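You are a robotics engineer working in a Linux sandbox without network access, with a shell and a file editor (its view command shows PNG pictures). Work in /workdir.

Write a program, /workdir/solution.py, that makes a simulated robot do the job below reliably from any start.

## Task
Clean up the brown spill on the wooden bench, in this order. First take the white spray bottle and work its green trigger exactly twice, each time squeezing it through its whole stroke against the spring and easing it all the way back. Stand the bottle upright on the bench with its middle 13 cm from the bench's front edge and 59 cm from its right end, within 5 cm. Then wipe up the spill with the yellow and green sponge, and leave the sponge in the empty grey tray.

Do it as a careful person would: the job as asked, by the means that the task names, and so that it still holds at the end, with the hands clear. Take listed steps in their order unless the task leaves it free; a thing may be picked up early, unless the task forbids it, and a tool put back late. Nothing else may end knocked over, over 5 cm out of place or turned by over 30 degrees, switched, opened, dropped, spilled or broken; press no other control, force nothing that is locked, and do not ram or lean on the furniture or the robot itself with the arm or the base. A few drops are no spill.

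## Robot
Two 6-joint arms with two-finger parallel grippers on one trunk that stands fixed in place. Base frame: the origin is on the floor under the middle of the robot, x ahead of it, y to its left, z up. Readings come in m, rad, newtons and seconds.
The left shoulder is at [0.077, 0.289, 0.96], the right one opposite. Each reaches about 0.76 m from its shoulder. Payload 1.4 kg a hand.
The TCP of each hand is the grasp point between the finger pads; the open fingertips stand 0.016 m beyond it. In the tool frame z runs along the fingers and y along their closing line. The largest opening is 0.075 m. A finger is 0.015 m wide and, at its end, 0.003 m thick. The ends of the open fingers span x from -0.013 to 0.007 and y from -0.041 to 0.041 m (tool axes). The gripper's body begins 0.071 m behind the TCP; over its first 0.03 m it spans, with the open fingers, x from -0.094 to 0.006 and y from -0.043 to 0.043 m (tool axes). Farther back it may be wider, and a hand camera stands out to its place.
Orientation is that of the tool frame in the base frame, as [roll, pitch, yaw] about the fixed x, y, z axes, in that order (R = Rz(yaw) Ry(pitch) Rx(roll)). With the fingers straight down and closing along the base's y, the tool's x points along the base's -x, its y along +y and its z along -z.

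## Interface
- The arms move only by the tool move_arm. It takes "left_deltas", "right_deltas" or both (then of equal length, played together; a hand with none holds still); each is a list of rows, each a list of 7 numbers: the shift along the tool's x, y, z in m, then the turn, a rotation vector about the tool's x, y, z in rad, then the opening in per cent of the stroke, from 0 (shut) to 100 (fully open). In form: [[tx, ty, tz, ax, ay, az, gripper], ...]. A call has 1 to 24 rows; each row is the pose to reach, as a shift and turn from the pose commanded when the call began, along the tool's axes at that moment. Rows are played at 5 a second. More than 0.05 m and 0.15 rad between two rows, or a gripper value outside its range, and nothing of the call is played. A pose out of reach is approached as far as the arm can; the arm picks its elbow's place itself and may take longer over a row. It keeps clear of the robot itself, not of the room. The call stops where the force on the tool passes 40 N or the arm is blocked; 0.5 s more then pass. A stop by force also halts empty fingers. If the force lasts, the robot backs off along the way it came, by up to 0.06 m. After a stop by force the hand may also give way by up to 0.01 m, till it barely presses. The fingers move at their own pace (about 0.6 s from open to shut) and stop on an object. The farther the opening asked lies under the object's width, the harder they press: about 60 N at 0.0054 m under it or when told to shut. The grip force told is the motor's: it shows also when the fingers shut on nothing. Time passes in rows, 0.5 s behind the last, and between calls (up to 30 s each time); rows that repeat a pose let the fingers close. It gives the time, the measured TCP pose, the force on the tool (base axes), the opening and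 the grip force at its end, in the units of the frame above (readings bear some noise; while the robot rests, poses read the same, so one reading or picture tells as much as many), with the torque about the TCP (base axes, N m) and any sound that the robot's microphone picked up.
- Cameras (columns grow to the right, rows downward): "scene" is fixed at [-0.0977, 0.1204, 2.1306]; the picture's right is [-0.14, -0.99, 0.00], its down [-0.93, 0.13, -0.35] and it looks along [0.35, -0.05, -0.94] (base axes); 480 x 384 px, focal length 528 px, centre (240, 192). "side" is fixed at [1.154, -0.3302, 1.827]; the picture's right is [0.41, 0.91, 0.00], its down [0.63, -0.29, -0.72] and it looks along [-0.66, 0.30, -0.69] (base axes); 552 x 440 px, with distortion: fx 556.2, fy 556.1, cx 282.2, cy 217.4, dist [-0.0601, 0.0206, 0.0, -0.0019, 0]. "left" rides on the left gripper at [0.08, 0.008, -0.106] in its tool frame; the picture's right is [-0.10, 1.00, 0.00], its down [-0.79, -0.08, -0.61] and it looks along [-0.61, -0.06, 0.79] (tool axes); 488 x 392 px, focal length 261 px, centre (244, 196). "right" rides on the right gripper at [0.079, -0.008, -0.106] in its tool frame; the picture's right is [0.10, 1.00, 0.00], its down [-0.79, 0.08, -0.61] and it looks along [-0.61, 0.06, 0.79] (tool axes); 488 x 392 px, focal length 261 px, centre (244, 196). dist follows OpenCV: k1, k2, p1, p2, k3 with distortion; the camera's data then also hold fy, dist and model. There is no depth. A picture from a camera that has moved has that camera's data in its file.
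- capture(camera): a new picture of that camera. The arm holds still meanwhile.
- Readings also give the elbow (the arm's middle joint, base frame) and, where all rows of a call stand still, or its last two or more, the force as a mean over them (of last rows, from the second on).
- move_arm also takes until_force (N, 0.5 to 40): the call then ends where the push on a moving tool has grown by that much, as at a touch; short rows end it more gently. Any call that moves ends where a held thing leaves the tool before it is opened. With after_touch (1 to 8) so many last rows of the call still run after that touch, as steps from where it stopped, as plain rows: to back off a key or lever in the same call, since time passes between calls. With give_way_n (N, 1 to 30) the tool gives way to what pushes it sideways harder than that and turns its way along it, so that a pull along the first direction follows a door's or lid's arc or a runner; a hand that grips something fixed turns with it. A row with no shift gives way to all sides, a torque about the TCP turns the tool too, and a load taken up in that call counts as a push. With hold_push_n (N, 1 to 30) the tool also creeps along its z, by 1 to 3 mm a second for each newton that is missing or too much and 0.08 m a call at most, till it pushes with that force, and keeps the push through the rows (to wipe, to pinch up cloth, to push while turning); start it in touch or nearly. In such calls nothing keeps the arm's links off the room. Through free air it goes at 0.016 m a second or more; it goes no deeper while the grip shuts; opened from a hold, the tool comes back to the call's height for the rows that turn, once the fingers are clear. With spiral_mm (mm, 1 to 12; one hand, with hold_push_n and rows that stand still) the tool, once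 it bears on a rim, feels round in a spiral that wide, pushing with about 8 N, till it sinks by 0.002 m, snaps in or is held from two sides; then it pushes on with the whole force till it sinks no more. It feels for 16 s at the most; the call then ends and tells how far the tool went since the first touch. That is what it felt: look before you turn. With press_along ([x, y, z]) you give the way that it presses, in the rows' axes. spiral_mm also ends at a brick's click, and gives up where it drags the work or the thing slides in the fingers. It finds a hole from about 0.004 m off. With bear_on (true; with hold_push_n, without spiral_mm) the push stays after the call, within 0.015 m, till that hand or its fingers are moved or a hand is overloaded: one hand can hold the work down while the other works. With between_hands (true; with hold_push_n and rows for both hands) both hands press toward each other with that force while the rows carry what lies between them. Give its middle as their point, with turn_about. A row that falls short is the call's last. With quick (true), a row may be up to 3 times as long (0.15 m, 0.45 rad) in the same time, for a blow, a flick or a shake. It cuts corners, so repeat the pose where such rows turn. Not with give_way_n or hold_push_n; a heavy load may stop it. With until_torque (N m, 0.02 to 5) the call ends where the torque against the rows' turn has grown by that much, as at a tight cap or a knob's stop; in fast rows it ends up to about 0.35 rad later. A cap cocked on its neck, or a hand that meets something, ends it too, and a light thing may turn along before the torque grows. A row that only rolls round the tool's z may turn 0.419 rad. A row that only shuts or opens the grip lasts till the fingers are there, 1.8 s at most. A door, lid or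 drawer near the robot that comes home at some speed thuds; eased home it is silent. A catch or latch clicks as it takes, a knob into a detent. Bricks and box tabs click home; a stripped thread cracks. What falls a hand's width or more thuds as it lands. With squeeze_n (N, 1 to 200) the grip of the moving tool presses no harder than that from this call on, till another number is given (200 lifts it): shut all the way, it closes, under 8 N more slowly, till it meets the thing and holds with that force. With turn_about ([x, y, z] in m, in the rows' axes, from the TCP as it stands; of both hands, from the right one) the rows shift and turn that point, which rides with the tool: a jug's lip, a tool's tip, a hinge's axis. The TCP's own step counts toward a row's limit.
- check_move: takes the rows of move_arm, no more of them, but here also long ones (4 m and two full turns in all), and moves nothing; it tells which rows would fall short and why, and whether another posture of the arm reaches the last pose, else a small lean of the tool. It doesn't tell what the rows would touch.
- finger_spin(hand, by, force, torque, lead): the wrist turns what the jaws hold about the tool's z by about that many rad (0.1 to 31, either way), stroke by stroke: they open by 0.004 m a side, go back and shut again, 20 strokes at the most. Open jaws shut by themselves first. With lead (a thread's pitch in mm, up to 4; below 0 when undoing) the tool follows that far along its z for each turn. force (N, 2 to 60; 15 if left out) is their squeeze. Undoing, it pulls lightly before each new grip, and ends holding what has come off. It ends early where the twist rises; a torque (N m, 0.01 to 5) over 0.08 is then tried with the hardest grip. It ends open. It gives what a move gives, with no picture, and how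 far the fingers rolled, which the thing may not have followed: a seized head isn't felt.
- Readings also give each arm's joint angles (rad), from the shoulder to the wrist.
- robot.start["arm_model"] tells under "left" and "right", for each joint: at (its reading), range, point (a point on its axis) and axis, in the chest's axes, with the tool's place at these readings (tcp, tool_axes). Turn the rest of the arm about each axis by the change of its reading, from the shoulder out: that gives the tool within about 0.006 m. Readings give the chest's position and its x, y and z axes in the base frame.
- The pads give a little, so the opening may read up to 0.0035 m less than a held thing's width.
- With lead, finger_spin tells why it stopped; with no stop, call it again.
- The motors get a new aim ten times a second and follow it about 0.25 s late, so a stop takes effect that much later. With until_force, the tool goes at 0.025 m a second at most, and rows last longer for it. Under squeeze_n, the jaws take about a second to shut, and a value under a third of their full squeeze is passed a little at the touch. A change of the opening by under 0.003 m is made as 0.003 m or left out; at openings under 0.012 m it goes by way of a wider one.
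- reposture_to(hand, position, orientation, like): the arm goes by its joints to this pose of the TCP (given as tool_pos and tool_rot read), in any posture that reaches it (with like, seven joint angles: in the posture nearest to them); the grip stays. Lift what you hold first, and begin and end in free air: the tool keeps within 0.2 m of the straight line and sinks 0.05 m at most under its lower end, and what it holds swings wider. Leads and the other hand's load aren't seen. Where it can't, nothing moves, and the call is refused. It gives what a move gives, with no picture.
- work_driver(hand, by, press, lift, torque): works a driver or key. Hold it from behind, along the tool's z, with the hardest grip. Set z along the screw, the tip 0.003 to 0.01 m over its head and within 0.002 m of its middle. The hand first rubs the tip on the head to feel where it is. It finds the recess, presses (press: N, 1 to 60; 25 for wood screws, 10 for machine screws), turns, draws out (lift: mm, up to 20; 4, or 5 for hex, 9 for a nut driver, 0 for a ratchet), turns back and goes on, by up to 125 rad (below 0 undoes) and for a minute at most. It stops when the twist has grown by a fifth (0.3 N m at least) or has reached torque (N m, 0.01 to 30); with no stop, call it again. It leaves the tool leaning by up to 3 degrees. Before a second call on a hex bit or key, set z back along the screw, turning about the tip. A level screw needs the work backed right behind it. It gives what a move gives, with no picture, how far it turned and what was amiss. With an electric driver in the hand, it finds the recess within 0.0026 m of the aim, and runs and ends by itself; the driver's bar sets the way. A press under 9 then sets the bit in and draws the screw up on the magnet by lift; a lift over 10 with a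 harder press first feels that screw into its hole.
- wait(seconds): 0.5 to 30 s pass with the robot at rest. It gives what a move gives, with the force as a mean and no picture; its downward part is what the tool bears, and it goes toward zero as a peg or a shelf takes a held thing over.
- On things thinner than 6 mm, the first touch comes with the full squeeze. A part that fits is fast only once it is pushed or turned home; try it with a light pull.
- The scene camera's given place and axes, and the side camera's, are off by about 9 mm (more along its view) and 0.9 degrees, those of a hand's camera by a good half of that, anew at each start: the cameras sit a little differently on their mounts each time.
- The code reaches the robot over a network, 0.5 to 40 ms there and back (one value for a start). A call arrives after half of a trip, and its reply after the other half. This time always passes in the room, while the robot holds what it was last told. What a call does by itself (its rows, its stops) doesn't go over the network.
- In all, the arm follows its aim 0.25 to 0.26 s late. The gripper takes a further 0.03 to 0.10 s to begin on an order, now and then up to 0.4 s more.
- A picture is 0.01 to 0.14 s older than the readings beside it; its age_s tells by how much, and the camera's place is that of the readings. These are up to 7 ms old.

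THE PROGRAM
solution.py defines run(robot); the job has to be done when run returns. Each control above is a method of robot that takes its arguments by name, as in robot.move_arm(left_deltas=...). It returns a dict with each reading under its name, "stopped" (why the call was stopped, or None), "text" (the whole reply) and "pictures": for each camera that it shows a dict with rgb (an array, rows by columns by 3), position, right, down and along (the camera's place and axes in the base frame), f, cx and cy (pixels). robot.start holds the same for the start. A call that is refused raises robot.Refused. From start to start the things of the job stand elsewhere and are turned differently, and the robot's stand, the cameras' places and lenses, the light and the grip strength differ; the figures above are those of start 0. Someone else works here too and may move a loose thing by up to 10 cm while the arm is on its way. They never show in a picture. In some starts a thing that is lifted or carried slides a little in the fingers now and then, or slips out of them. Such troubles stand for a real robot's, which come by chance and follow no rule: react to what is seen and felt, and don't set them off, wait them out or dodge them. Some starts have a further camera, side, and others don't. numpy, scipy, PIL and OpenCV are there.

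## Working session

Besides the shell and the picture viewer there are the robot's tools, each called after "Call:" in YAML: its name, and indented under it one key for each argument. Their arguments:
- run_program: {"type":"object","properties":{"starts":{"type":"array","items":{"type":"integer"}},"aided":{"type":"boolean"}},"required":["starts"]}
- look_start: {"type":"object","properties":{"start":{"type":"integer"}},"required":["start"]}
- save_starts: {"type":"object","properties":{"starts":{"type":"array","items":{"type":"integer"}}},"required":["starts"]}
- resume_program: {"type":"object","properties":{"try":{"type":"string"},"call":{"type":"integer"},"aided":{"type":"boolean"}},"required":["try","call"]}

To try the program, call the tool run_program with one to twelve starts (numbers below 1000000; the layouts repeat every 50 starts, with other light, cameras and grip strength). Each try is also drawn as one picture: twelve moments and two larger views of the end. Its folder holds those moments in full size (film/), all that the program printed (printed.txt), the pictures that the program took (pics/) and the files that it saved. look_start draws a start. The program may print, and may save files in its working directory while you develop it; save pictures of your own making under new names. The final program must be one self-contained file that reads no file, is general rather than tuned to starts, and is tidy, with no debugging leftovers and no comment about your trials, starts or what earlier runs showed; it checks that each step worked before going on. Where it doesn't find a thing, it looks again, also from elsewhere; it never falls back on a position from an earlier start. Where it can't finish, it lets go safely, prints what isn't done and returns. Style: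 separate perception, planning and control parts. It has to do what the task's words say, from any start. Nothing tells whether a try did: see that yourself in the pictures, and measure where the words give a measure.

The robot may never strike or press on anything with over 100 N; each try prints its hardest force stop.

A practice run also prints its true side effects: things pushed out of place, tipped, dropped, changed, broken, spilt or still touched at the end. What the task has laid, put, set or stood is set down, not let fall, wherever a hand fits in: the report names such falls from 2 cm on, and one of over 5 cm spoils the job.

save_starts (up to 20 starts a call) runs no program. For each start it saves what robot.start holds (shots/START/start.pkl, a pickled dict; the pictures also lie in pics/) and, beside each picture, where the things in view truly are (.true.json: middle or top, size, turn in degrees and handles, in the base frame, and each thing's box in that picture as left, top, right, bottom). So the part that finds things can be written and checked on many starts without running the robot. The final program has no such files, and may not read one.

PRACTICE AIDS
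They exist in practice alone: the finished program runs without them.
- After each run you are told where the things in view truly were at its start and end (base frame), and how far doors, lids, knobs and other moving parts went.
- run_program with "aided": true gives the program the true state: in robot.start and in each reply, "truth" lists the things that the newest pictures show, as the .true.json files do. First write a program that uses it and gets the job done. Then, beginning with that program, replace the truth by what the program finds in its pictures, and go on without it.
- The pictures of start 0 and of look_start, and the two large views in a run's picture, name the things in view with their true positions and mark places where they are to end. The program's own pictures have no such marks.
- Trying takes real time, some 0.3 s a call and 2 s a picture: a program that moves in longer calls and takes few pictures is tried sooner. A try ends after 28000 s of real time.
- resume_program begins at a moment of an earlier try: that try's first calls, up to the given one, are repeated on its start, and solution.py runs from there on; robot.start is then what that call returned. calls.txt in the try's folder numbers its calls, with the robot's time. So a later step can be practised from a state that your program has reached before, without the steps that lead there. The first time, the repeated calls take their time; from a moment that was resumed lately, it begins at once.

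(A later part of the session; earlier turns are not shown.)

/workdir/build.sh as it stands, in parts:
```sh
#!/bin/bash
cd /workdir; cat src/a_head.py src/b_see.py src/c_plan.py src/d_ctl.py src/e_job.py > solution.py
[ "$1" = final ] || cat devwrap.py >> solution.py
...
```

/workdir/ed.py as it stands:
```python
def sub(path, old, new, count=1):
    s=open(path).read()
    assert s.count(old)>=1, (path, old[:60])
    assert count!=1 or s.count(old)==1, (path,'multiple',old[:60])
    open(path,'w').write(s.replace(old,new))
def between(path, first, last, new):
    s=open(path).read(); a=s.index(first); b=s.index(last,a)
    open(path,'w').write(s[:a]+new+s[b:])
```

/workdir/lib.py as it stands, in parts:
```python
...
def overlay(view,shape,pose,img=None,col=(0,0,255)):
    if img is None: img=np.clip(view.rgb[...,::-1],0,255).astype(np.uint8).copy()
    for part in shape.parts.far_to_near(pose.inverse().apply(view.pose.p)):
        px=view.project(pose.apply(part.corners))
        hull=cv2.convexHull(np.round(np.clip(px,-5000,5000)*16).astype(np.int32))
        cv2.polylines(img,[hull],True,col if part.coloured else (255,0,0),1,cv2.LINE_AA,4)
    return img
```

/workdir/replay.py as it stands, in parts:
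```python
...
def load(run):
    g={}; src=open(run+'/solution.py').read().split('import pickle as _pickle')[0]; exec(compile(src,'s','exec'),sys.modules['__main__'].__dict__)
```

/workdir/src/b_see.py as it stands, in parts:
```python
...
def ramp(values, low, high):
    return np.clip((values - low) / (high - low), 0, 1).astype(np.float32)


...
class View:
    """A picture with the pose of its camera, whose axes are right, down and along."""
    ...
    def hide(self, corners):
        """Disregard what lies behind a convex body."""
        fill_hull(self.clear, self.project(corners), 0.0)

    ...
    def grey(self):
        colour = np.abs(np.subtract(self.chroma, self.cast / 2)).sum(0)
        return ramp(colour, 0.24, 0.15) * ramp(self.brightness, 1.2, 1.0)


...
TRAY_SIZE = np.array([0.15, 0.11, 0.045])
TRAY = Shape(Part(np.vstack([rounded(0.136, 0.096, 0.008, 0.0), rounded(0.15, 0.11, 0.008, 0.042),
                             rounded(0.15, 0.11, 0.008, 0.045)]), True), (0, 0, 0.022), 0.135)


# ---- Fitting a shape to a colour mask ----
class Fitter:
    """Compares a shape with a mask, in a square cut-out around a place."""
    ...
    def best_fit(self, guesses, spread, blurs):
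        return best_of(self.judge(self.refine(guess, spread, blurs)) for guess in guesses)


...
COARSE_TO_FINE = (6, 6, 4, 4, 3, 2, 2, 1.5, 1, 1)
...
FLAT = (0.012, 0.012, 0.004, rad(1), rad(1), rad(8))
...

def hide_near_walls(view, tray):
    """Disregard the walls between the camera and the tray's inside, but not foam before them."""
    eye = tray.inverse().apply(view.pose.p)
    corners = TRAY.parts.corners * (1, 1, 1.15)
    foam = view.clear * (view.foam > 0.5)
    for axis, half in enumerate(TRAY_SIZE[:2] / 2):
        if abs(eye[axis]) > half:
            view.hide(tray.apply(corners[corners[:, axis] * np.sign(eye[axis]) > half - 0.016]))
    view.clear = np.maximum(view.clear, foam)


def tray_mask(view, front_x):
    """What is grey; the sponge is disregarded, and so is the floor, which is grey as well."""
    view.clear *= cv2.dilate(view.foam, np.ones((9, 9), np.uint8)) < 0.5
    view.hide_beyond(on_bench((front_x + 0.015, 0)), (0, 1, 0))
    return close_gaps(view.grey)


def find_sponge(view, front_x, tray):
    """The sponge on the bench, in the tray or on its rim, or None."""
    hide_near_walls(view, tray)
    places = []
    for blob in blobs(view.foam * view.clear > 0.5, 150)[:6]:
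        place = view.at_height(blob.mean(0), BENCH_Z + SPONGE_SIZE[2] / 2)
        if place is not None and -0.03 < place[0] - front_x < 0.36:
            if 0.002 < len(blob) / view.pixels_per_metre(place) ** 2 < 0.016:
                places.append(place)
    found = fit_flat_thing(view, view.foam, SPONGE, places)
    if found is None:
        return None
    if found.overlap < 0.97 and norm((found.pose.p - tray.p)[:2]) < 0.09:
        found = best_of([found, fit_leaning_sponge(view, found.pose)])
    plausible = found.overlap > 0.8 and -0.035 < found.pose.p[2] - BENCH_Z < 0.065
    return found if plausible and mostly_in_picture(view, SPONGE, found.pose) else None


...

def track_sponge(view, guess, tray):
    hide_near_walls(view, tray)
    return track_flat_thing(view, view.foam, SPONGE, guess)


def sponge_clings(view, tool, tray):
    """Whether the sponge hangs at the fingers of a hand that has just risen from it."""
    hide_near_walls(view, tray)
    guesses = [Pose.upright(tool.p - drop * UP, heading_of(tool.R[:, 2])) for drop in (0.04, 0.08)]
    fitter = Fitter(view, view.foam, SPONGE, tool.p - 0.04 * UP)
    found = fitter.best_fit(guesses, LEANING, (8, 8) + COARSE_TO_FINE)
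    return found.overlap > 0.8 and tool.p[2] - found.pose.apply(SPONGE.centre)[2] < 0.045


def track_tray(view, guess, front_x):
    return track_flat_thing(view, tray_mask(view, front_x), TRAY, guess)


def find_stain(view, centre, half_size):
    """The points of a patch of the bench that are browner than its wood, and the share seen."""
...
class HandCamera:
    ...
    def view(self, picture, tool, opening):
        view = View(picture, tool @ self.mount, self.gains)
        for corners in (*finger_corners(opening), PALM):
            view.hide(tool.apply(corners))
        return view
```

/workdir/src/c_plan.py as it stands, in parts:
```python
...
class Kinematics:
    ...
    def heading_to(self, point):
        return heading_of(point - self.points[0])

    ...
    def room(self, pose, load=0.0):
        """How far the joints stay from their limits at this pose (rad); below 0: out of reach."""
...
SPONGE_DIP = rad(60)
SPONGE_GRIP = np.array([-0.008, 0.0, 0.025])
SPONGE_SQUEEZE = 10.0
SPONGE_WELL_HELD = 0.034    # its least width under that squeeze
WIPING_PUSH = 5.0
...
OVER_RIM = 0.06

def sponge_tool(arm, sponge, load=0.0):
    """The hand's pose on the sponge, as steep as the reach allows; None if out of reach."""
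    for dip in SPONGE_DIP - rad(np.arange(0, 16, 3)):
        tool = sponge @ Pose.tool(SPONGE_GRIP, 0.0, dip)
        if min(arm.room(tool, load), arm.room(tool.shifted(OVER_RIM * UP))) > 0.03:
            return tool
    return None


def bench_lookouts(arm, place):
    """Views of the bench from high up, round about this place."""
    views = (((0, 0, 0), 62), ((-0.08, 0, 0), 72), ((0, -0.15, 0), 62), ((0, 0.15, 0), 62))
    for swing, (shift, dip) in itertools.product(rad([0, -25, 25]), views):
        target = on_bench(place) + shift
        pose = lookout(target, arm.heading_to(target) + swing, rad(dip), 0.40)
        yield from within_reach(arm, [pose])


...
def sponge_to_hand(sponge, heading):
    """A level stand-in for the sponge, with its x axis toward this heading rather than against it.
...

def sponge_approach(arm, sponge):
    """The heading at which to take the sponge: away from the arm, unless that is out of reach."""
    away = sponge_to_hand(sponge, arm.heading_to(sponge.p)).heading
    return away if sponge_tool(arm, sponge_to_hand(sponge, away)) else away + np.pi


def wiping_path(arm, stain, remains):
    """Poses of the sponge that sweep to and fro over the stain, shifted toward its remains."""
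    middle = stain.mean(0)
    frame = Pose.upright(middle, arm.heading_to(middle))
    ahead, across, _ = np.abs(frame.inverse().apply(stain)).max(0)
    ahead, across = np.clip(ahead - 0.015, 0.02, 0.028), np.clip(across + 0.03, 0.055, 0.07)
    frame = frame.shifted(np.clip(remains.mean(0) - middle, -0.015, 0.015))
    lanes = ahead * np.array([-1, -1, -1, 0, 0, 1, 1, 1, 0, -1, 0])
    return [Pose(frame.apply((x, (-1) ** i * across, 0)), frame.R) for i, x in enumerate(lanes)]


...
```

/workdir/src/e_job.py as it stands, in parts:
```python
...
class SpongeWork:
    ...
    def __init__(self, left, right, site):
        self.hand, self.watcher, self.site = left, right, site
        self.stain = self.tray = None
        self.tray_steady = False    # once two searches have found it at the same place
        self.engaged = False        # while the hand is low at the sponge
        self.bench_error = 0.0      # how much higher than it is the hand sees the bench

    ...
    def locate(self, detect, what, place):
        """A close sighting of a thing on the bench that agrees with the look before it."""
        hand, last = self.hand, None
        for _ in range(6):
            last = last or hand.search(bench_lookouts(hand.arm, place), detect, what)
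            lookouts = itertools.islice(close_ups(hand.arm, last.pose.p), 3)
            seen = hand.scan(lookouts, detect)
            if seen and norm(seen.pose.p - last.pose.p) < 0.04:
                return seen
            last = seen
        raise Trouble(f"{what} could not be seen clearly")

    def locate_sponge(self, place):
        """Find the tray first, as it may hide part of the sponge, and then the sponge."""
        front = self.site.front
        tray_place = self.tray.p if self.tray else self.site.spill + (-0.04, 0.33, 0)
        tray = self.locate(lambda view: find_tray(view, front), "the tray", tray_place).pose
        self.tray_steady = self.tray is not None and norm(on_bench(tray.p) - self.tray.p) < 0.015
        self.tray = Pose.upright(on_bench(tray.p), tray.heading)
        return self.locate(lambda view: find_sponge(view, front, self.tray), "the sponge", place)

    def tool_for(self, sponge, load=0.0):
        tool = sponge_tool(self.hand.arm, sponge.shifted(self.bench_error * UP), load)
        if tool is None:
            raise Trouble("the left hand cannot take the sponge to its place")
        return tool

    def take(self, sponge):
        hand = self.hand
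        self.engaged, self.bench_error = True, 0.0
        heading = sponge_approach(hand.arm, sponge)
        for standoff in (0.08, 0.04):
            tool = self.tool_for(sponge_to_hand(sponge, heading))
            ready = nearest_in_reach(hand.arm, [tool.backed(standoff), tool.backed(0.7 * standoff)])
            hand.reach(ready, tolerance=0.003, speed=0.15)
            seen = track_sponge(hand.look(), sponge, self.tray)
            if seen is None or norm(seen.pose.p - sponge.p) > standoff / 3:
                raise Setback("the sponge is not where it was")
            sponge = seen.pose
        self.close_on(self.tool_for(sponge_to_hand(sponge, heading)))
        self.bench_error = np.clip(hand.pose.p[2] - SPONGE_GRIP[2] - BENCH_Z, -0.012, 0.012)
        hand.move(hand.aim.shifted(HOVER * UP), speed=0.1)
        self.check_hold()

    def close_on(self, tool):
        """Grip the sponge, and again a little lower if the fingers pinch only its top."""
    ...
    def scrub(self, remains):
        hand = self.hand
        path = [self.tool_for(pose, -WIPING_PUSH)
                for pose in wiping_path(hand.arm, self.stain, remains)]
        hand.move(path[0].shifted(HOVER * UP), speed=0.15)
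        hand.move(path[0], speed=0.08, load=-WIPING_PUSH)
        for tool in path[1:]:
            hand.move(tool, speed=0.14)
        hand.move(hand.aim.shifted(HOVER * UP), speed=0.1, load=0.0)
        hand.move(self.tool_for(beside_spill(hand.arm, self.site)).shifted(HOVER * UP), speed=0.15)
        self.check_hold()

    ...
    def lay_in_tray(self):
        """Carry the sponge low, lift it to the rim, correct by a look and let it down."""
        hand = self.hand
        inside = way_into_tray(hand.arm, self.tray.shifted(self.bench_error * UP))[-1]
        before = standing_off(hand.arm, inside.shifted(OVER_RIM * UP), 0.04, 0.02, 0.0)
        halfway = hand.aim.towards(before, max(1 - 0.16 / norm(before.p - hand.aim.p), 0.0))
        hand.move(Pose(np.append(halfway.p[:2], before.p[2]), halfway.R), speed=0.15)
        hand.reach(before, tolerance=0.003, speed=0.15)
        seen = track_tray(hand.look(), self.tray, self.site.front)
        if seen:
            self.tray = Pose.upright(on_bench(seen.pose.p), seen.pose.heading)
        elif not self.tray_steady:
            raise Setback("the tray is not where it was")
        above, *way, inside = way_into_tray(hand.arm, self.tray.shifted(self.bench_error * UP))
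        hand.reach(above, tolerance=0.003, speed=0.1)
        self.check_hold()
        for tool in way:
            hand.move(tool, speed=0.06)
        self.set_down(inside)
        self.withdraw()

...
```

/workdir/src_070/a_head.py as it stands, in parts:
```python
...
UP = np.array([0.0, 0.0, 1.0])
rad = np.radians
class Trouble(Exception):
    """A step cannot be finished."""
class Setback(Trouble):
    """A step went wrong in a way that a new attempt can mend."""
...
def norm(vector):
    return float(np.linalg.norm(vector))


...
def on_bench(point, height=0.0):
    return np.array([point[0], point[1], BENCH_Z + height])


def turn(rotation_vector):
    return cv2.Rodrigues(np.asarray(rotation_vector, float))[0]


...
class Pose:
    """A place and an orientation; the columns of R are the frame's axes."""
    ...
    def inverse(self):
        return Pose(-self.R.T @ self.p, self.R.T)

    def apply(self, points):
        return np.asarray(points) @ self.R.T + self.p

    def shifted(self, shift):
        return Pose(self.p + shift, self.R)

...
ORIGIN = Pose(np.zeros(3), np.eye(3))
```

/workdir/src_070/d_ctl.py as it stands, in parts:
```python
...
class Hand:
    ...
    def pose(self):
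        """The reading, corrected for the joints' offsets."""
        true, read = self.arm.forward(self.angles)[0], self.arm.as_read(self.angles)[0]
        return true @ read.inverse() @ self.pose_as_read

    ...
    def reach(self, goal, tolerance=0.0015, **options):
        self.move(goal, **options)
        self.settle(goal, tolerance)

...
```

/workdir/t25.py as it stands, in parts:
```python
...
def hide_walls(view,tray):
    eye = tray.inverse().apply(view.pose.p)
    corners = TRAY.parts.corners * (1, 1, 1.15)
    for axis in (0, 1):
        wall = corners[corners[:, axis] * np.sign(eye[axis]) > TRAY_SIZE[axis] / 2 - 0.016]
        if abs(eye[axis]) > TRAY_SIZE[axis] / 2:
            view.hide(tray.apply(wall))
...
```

```bash
cd /workdir && python - <<'EOF'
from ed import *
p='src/b_see.py'
between(p,'def hide_near_walls(view, tray):','def tray_mask','''def hide_walls(view, tray, place):
    """Disregard the tray's walls between the camera and a place, but not foam before them."""
    eye, target = tray.inverse().apply([view.pose.p, place])
    corners = TRAY.parts.corners * (1, 1, 1.15)
    foam = view.clear * (view.foam > 0.5)
    for (axis, half), side in itertools.product(enumerate(TRAY_SIZE[:2] / 2), (-1, 1)):
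        if (side * eye[axis] > half) != (side * target[axis] > half):
            view.hide(tray.apply(corners[side * corners[:, axis] > half - 0.016]))
    view.clear = np.maximum(view.clear, foam)


''')
sub(p,'''    """The sponge on the bench, in the tray or on its rim, or None."""
    hide_near_walls(view, tray)
''','''    """The sponge on the bench, in the tray or on its rim, or None."""
    hide_walls(view, tray, tray.p)
''')
sub(p,'''def track_sponge(view, guess, tray):
    hide_near_walls(view, tray)
''','''def track_sponge(view, guess, tray):
    hide_walls(view, tray, guess.p)
''')
sub(p,'''risen from it."""
    hide_near_walls(view, tray)
''','''risen from it."""
    hide_walls(view, tray, tool.p)
''')
p='src/c_plan.py'
between(p,'def sponge_tool(arm, sponge, load=0.0):','def bench_lookouts','''def sponge_tool(arm, sponge, load=0.0, rolls=(0.0,)):
    """The hand's pose on the sponge, as steep as the reach allows; None if out of reach."""
    for roll, dip in itertools.product(rolls, SPONGE_DIP - rad(np.arange(0, 16, 3))):
        tool = sponge @ Pose(SPONGE_GRIP, turn((roll, 0, 0))) @ Pose.tool(ORIGIN.p, 0.0, dip)
        if min(arm.room(tool, load), arm.room(tool.shifted(OVER_RIM * UP))) > 0.03:
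            return tool
    return None


''')
sub(p,'''SPONGE_SQUEEZE = 10.0
''','''TAKING_ROLLS = rad([0, 6, -6, 12, -12, 18, -18])    # a hand that leans aside reaches farther
SPONGE_SQUEEZE = 10.0
''')
between(p,'def sponge_approach(arm, sponge):','def wiping_path','''def sponge_approach(arm, sponge):
    """The heading at which to take the sponge: away from the arm, unless the other way is easier."""
    away = sponge_to_hand(sponge, arm.heading_to(sponge.p)).heading
    return next((heading for heading in (away, away + np.pi)
                 if sponge_tool(arm, sponge_to_hand(sponge, heading))), away)


''')
p='src/e_job.py'
sub(p,'''        self.tray_steady = False    # once two searches have found it at the same place
''','''        self.found = collections.defaultdict(list)      # the places of each thing so far
''')
sub(p,'''            if seen and norm(seen.pose.p - last.pose.p) < 0.04:
                return seen
            last = seen
        raise Trouble(f"{what} could not be seen clearly")
''','''            if seen and norm(seen.pose.p - last.pose.p) < 0.04:
                self.found[what].append(on_bench(seen.pose.p))
                return seen
            last = seen
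        raise Trouble(f"{what} could not be seen clearly")

    def missed(self, what):
        """A thing that a look on the way misses has moved, unless it was found there twice."""
        *before, last = self.found[what]
        if not before or norm(last - before[-1]) > 0.015:
            raise Setback(f"{what} is not where it was")
''')
sub(p,'''        self.tray_steady = self.tray is not None and norm(on_bench(tray.p) - self.tray.p) < 0.015
''','')
sub(p,'''    def tool_for(self, sponge, load=0.0):
        tool = sponge_tool(self.hand.arm, sponge.shifted(self.bench_error * UP), load)
''','''    def tool_for(self, sponge, **options):
        tool = sponge_tool(self.hand.arm, sponge.shifted(self.bench_error * UP), **options)
''')
sub(p,'''            tool = self.tool_for(sponge_to_hand(sponge, heading))
''','''            tool = self.tool_for(sponge_to_hand(sponge, heading), rolls=TAKING_ROLLS)
''')
sub(p,'''            if seen is None or norm(seen.pose.p - sponge.p) > standoff / 3:
                raise Setback("the sponge is not where it was")
            sponge = seen.pose
        self.close_on(self.tool_for(sponge_to_hand(sponge, heading)))
''','''            if seen and norm(seen.pose.p - sponge.p) < standoff / 3:
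                sponge = seen.pose
            else:
                self.missed("the sponge")
        self.close_on(self.tool_for(sponge_to_hand(sponge, heading), rolls=TAKING_ROLLS))
''')
sub(p,'self.tool_for(pose, -WIPING_PUSH)','self.tool_for(pose, load=-WIPING_PUSH)')
sub(p,'''        elif not self.tray_steady:
            raise Setback("the tray is not where it was")
''','''        else:
            self.missed("the tray")
''')
EOF
./build.sh; python lint.py; awk 'length>100' src/*.py; python t62.py 078_start3298 0; python nv.py runs/078_start3299 v/a.png 4 0.7 100 | tail -14; sed -n 1,30p reach2.py
```

```text
unused def _truth 1914
unused local _truth n
unused local _truth k
unused local run n
unused local run k
unused arg far_to_near _eye
long 1168 101
long 1905 135
long 1911 183
long 1921 124
long 1934 162
long 1944 129
    """The heading at which to take the sponge: away from the arm, unless the other way is easier."""
078_start3298 +0.00 fco=0 fco=0 fst=877/0.9 fbo=.87 fbo=.91 tbo=.92 cbo=.87 tbo=.85 tbo=.79 fbo=.90 fst=900/0.9 ftr=.98 ftr=.98 fsp=.96 fsp=.97 tsp=.96 tsp=.98 ftr=.98 ftr=.98 fsp=.95 fsp=.97 tsp=.96 tsp=.96 ftr=.98 ftr=.98 fsp=.96 fsp=.97 tsp=.96 tsp=.96 ftr=.98 ftr=.98 fsp=.96 fsp=.97 tsp=.96 tsp=.96 ftr=.98 ftr=.98 fsp=.95 fsp=.97 tsp=.96 tsp=.95 ftr=.98 ftr=.98 fsp=.96 fsp=.97 tsp=.96 tsp=.95 ftr=.98 ftr=.98 fsp=.96 fsp=.97 tsp=.96 tsp=.96 ftr=.98 ftr=.98 fsp=.96 fsp=.97 tsp=.96 tsp=.95
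110 track_tray None
118 sponge_clings <class 'numpy.bool'>
121 find_tray [0.53  0.456 0.74 ] h=-51 lean=0.5 o=0.98 e=169.5
123 find_tray [0.535 0.456 0.745] h=-51 lean=0.9 o=0.98 e=181.7
125 find_sponge [0.489 0.175 0.746] h=-17 lean=3.9 o=0.96 e=62.3
127 find_sponge [0.493 0.173 0.748] h=-17 lean=3.4 o=0.97 e=63.3
130 track_sponge [0.491 0.173 0.747] h=-16 lean=3.5 o=0.97 e=54.9
133 track_sponge [0.495 0.171 0.745] h=-16 lean=3.7 o=0.96 e=50.2
140 track_tray None
148 sponge_clings <class 'numpy.bool'>
151 find_tray [0.528 0.453 0.74 ] h=-51 lean=0.8 o=0.96 e=83.3
153 find_tray [0.533 0.453 0.744] h=-51 lean=0.9 o=0.96 e=91.8
155 find_sponge [0.525 0.45  0.743] h=-49 lean=0.1 o=0.98 e=58.6
157 find_sponge [0.528 0.449 0.75 ] h=-49 lean=0.7 o=0.98 e=64.6
import pickle,json,glob; from kin import *
r=np.radians
for s in range(50):
  d=pickle.load(open(f'shots/{s}/start.pkl','rb'))
  th={t['name']:t for f in glob.glob(f'shots/{s}/pics/*true.json') for t in json.load(open(f))['things']}
  k=Kin(d['arm_model']['left'],np.array(d['chest position'])); be=np.array(th['bench front strip']['top'])
  c=np.array(th['sponge']['corners']); e=c[0]-c[1]; yaw=np.arctan2(e[1],e[0]); sp=np.array(th['sponge']['centre']); tr=np.array(th['fittings tray']['centre']); ty=r(th['fittings tray']['yaw']+90)
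  def ok(p,h,t):
    q0=np.array([0.3,0.8,1.3,0.5,1.57,0]); return k.margin(k.ik(p,toolR(h,r(t)),q0))>0.05
  T=range(40,95,5); m=lambda f:''.join('#' if f(t) else '.' for t in T)
  far=be+[0.05,-0.10,0.025]; hs=np.arctan2(far[1]-.3,far[0]-.06); w=lambda a,p:(a+p/2)%p-p/2
  if be[0]>0.47: print(s,be[:2],'sponge',m(lambda t:ok(sp,yaw,t) and ok(sp+[0,0,.08],yaw,t)),'spill',m(lambda t:ok(far,hs,t)),'tray',m(lambda t:any(ok(tr+[0,0,.06],w(ty,np.pi)+a,t) and ok(tr,w(ty,np.pi)+a,t) for a in(0,np.pi,-np.pi))),'cross',m(lambda t:ok(tr+[0,0,.06],w(ty+np.pi/2,np.pi),t)))
```

View /workdir/v/a.png

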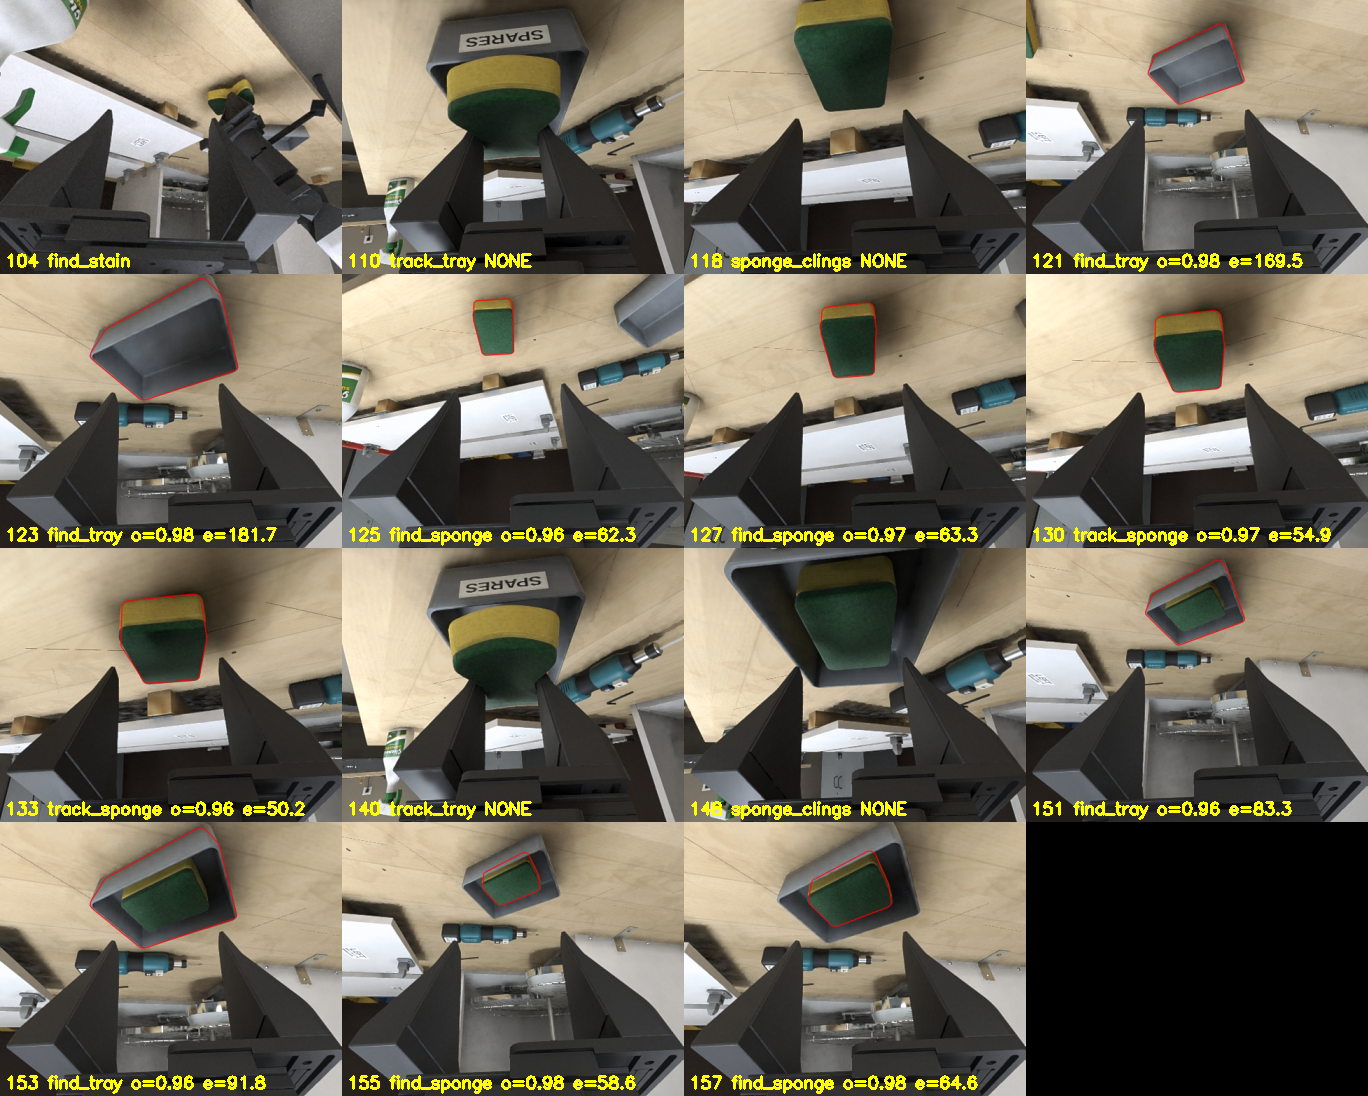

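```bash
cd /workdir && python - <<'EOF'
from ed import *
p='src/b_see.py'
sub(p,'''def track_tray(view, guess, front_x):
''','''def track_tray(view, guess, front_x):
    """The tray near where it is expected, or None; either end may bear its pale label."""
    for end in (1, -1):
        view.hide(guess.apply(TRAY_LABEL * (end, 1, 1)))
''')
sub(p,'''(0, 0, 0.022), 0.135)
''','''(0, 0, 0.022), 0.135)
TRAY_LABEL = np.array([(0.072, y, z) for y in (-0.033, 0.033) for z in (0.012, 0.036)])
''')
sub('src/c_plan.py','away from the arm, unless the other way is easier."""','away from the arm, unless the other is easier."""')
EOF
cat > t70.py <<'EOF'
from lib import *
from multiprocessing import Pool
def un(x):
    if isinstance(x,tuple) and x and isinstance(x[0],str):
        if x[0]=='Pose': return Pose(x[1],x[2])
        if x[0]=='View':
            V=View({'rgb':x[3],'f':x[5],'cx':x[6][0]+.5,'cy':x[6][1]+.5},Pose(x[1],x[2])); V.clear=x[4].astype(np.float32); return V
    return x
def job(d):
    cv2.setNumThreads(1)
    try: notes=pickle.load(open(d+'/notes.pkl','rb'))
    except Exception: return []
    rows=[]
    for i,name,a,o in notes:
        if name not in ('track_tray','track_sponge'): continue
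        try: r=globals()[name](*map(un,a))
        except TypeError: continue
        rows.append((name,d[5:],i,o[3] if o else 0,r.overlap if r else 0,1000*norm(r.pose.p-o[1]) if r and o else 0))
    return rows
if __name__=='__main__':
    ds=sorted(glob.glob('runs/0[47][0568]_start*')+glob.glob('runs/03[5678]_start*')+glob.glob('runs/04[1-4]_start*'))
    ds=[d for d in ds if d[5:8] not in('076','075')]
    with Pool(2) as p: rows=sum(p.map(job,ds),[])
    for nm in ('track_tray','track_sponge'):
        R=[r for r in rows if r[0]==nm]; A=np.array([r[3:] for r in R]); print(nm,len(R)); print(np.round(np.percentile(A,[0,2,10,50,90,100],axis=0),2))
        for r in R:
            if r[4]<0.885 or r[3]==0 or r[5]>3.5: print('  ',r[1:3],np.round(r[3:],2))
EOF
time python t70.py
```

```text
track_tray 95
[[0.   0.   0.  ]
 [0.   0.   0.  ]
 [0.9  0.88 0.06]
 [0.94 0.92 0.53]
 [0.96 0.95 1.95]
 [0.98 0.97 4.34]]
   ('037_start136', 109) [0.92 0.87 0.82]
   ('037_start139', 131) [0.92 0.86 1.06]
   ('037_start142', 156) [0.91 0.94 4.34]
   ('045_start216', 119) [0.93 0.85 0.92]
   ('046_start221', 116) [0.92 0.   0.  ]
   ('048_start236', 156) [0.93 0.   0.  ]
   ('070_start2266', 112) [0.94 0.86 1.67]
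   ('070_start2271', 111) [0.9  0.86 0.25]
   ('070_start2274', 176) [0.  0.9 0. ]
   ('070_start2274', 207) [0.   0.91 0.  ]
   ('078_start3297', 123) [0.9  0.87 0.31]
   ('078_start3299', 110) [0 0 0]
   ('078_start3299', 140) [0.   0.87 0.  ]
track_sponge 273
[[0.   0.94 0.  ]
 [0.   0.95 0.  ]
 [0.95 0.95 0.03]
 [0.96 0.96 0.1 ]
 [0.97 0.97 0.26]
 [0.97 0.98 6.96]]
   ('038_start148', 88) [0.85 0.98 6.96]
   ('078_start3298', 83) [0.   0.98 0.  ]
   ('078_start3298', 101) [0.   0.96 0.  ]
   ('078_start3298', 118) [0.   0.96 0.  ]
   ('078_start3298', 136) [0.   0.96 0.  ]
   ('078_start3298', 153) [0.   0.95 0.  ]
   ('078_start3298', 170) [0.   0.95 0.  ]
   ('078_start3298', 188) [0.   0.96 0.  ]
   ('078_start3298', 205) [0.   0.95 0.  ]
real	0m6.953s
user	0m10.837s
sys	0m0.978s
```

```bash
cd /workdir && cat > t71.py <<'EOF'
from lib import *
from scipy import ndimage
from t70 import un
def fit(view,mask,guess):
    f=Fitter(view,mask,TRAY,guess.apply(TRAY.centre)); return f.best_fit([guess],FLAT,COARSE_TO_FINE)
rows=[]; ims=[]
ds=sorted(glob.glob('runs/0[47][0568]_start*')+glob.glob('runs/03[5678]_start*')+glob.glob('runs/04[1-4]_start*'))
for d in ds:
    try: notes=pickle.load(open(d+'/notes.pkl','rb'))
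    except Exception: continue
    for i,name,a,o in notes:
        if name!='track_tray' or len(a)!=3: continue
        res=[]
        for cast,label in ((0,0),(1,0),(1,1)):
            V,g,fx=map(un,a)
            if not cast: V.__dict__['cast']=0.0
            if label:
                for end in (1,-1): V.hide(g.apply(TRAY_LABEL*(end,1,1)))
            m=tray_mask(V,fx); res.append(fit(V,m,g).overlap)
            if cast and not label and (d[5:],i) in (('046_start221',116),('048_start236',156),('078_start3299',110),('070_start2271',111),('037_start139',131)):
                img=V.rgb[...,::-1].clip(0,255).astype(np.uint8).copy(); M=np.dstack([255*m*V.clear,255*m*V.clear,255*m*V.clear+120*(1-V.clear)]).astype(np.uint8); overlay(V,TRAY,fit(V,m,g).pose,M); ims.append(np.vstack([img[:260],M[:260]]))
        rows.append((d[5:],i,*res,V.cast))
A=np.array([r[2:] for r in rows]); print(np.round(np.percentile(A,[0,2,10,50,90,100],axis=0),2))
for r in rows:
    if min(r[2:5])<0.875: print(r[:2],np.round(r[2:],2))
W=min(i.shape[1] for i in ims); cv2.imwrite('v/a.png',cv2.resize(np.hstack([i[:,:W] for i in ims]),None,fx=0.6,fy=0.6,interpolation=cv2.INTER_AREA))
EOF
python t71.py
```

```text
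[[ 0.84  0.83  0.84 -0.11]
 [ 0.88  0.85  0.84 -0.09]
 [ 0.91  0.89  0.88 -0.07]
 [ 0.94  0.93  0.92 -0.02]
 [ 0.96  0.96  0.95  0.01]
 [ 0.98  0.98  0.97  0.04]]
('037_start136', 109) [ 0.92  0.9   0.87 -0.02]
('037_start139', 131) [ 0.92  0.89  0.86 -0.03]
('038_start206', 134) [ 0.91  0.84  0.93 -0.04]
('045_start216', 119) [ 0.93  0.91  0.85 -0.03]
('046_start221', 116) [ 0.92  0.88  0.84 -0.06]
('048_start236', 156) [ 0.93  0.87  0.84 -0.06]
('070_start2266', 112) [ 0.95  0.92  0.86 -0.05]
('070_start2271', 111) [ 0.9   0.89  0.86 -0.01]
('070_start2274', 176) [ 0.84  0.89  0.9  -0.11]
('070_start2274', 207) [ 0.84  0.89  0.91 -0.11]
('078_start3297', 123) [ 0.93  0.9   0.87 -0.03]
('078_start3299', 110) [ 0.92  0.83  0.84 -0.09]
('078_start3299', 140) [ 0.92  0.85  0.87 -0.09]
```

View /workdir/v/a.png

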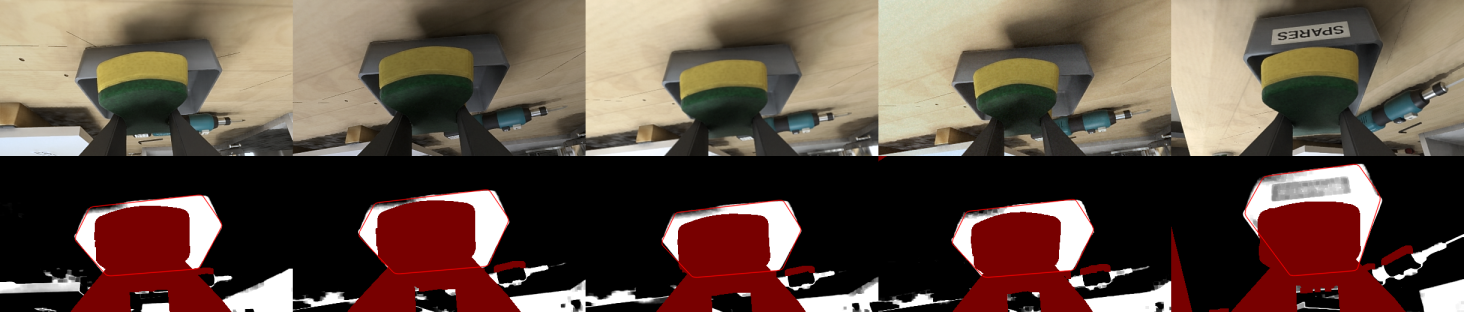

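```bash
cd /workdir && python - <<'EOF'
from ed import *
p='src/b_see.py'
sub(p,'''    """The tray near where it is expected, or None; either end may bear its pale label."""
    for end in (1, -1):
        view.hide(guess.apply(TRAY_LABEL * (end, 1, 1)))
''','')
sub(p,'''TRAY_LABEL = np.array([(0.072, y, z) for y in (-0.033, 0.033) for z in (0.012, 0.036)])
''','')
EOF
cat > t72.py <<'EOF'
from lib import *
from t70 import un
from multiprocessing import Pool
VAR=[(0,.24,.15),(1,.24,.15),(1,.26,.18),(1,.27,.20),(1,.28,.22),(1,.30,.23)]
def job(d):
    cv2.setNumThreads(1); rows=[]
    try: notes=pickle.load(open(d+'/notes.pkl','rb'))
    except Exception: return []
    for i,name,a,o in notes:
        if not((name=='track_tray' and len(a)==3) or (name=='find_tray' and o)): continue
        res=[]; pos=[]
        for c,hi,lo in VAR:
            V=un(a[0]); g=un(a[1]) if name=='track_tray' else Pose(o[1],o[2])
            V.__dict__['grey']=ramp(np.abs(np.subtract(V.chroma,c*V.cast/2)).sum(0),hi,lo)*ramp(V.brightness,1.2,1.0)
            f=Fitter(V,tray_mask(V,a[-1]),TRAY,g.apply(TRAY.centre)); r=f.best_fit([g],FLAT,COARSE_TO_FINE); res.append(r.overlap); pos.append(r.pose.p)
        rows.append((name,d[5:],i,res,[1000*norm((p-pos[0])[:2]) for p in pos]))
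    return rows
if __name__=='__main__':
    ds=sorted(glob.glob('runs/0[47][0568]_start*')+glob.glob('runs/03[5678]_start*')+glob.glob('runs/04[1-4]_start*'))
    with Pool(2) as p: rows=sum(p.map(job,ds),[])
    for nm in ('track_tray','find_tray'):
        R=[r for r in rows if r[0]==nm]; print(nm,len(R)); print(np.round(np.percentile([r[3] for r in R],[0,1,3,10,50],axis=0),3)); print(np.round(np.percentile([r[4] for r in R],[50,100],axis=0),1))
EOF
time python t72.py
```

```text
track_tray 95
[[0.841 0.834 0.89  0.891 0.894 0.892]
 [0.843 0.841 0.89  0.893 0.895 0.893]
 [0.89  0.868 0.901 0.908 0.904 0.908]
 [0.906 0.893 0.908 0.92  0.925 0.925]
 [0.939 0.934 0.942 0.945 0.949 0.946]]
[[0.  0.6 0.6 0.7 0.9 1.3]
 [0.  4.9 4.1 4.  4.1 4.6]]
find_tray 484
[[0.835 0.883 0.905 0.914 0.907 0.883]
 [0.911 0.919 0.938 0.938 0.929 0.919]
 [0.93  0.937 0.946 0.944 0.941 0.925]
 [0.949 0.947 0.953 0.954 0.952 0.941]
 [0.972 0.973 0.977 0.977 0.976 0.969]]
[[0.  0.6 0.7 1.1 1.5 2. ]
 [0.  7.6 6.7 6.2 5.7 6. ]]
real	0m55.689s
user	1m46.729s
sys	0m0.692s
```

```bash
cd /workdir && python - <<'EOF'
from ed import *
sub('src/b_see.py','ramp(colour, 0.24, 0.15)','ramp(colour, 0.27, 0.20)')
EOF
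./build.sh; awk 'length>100' src/*.py
```

```text
(no output)
```

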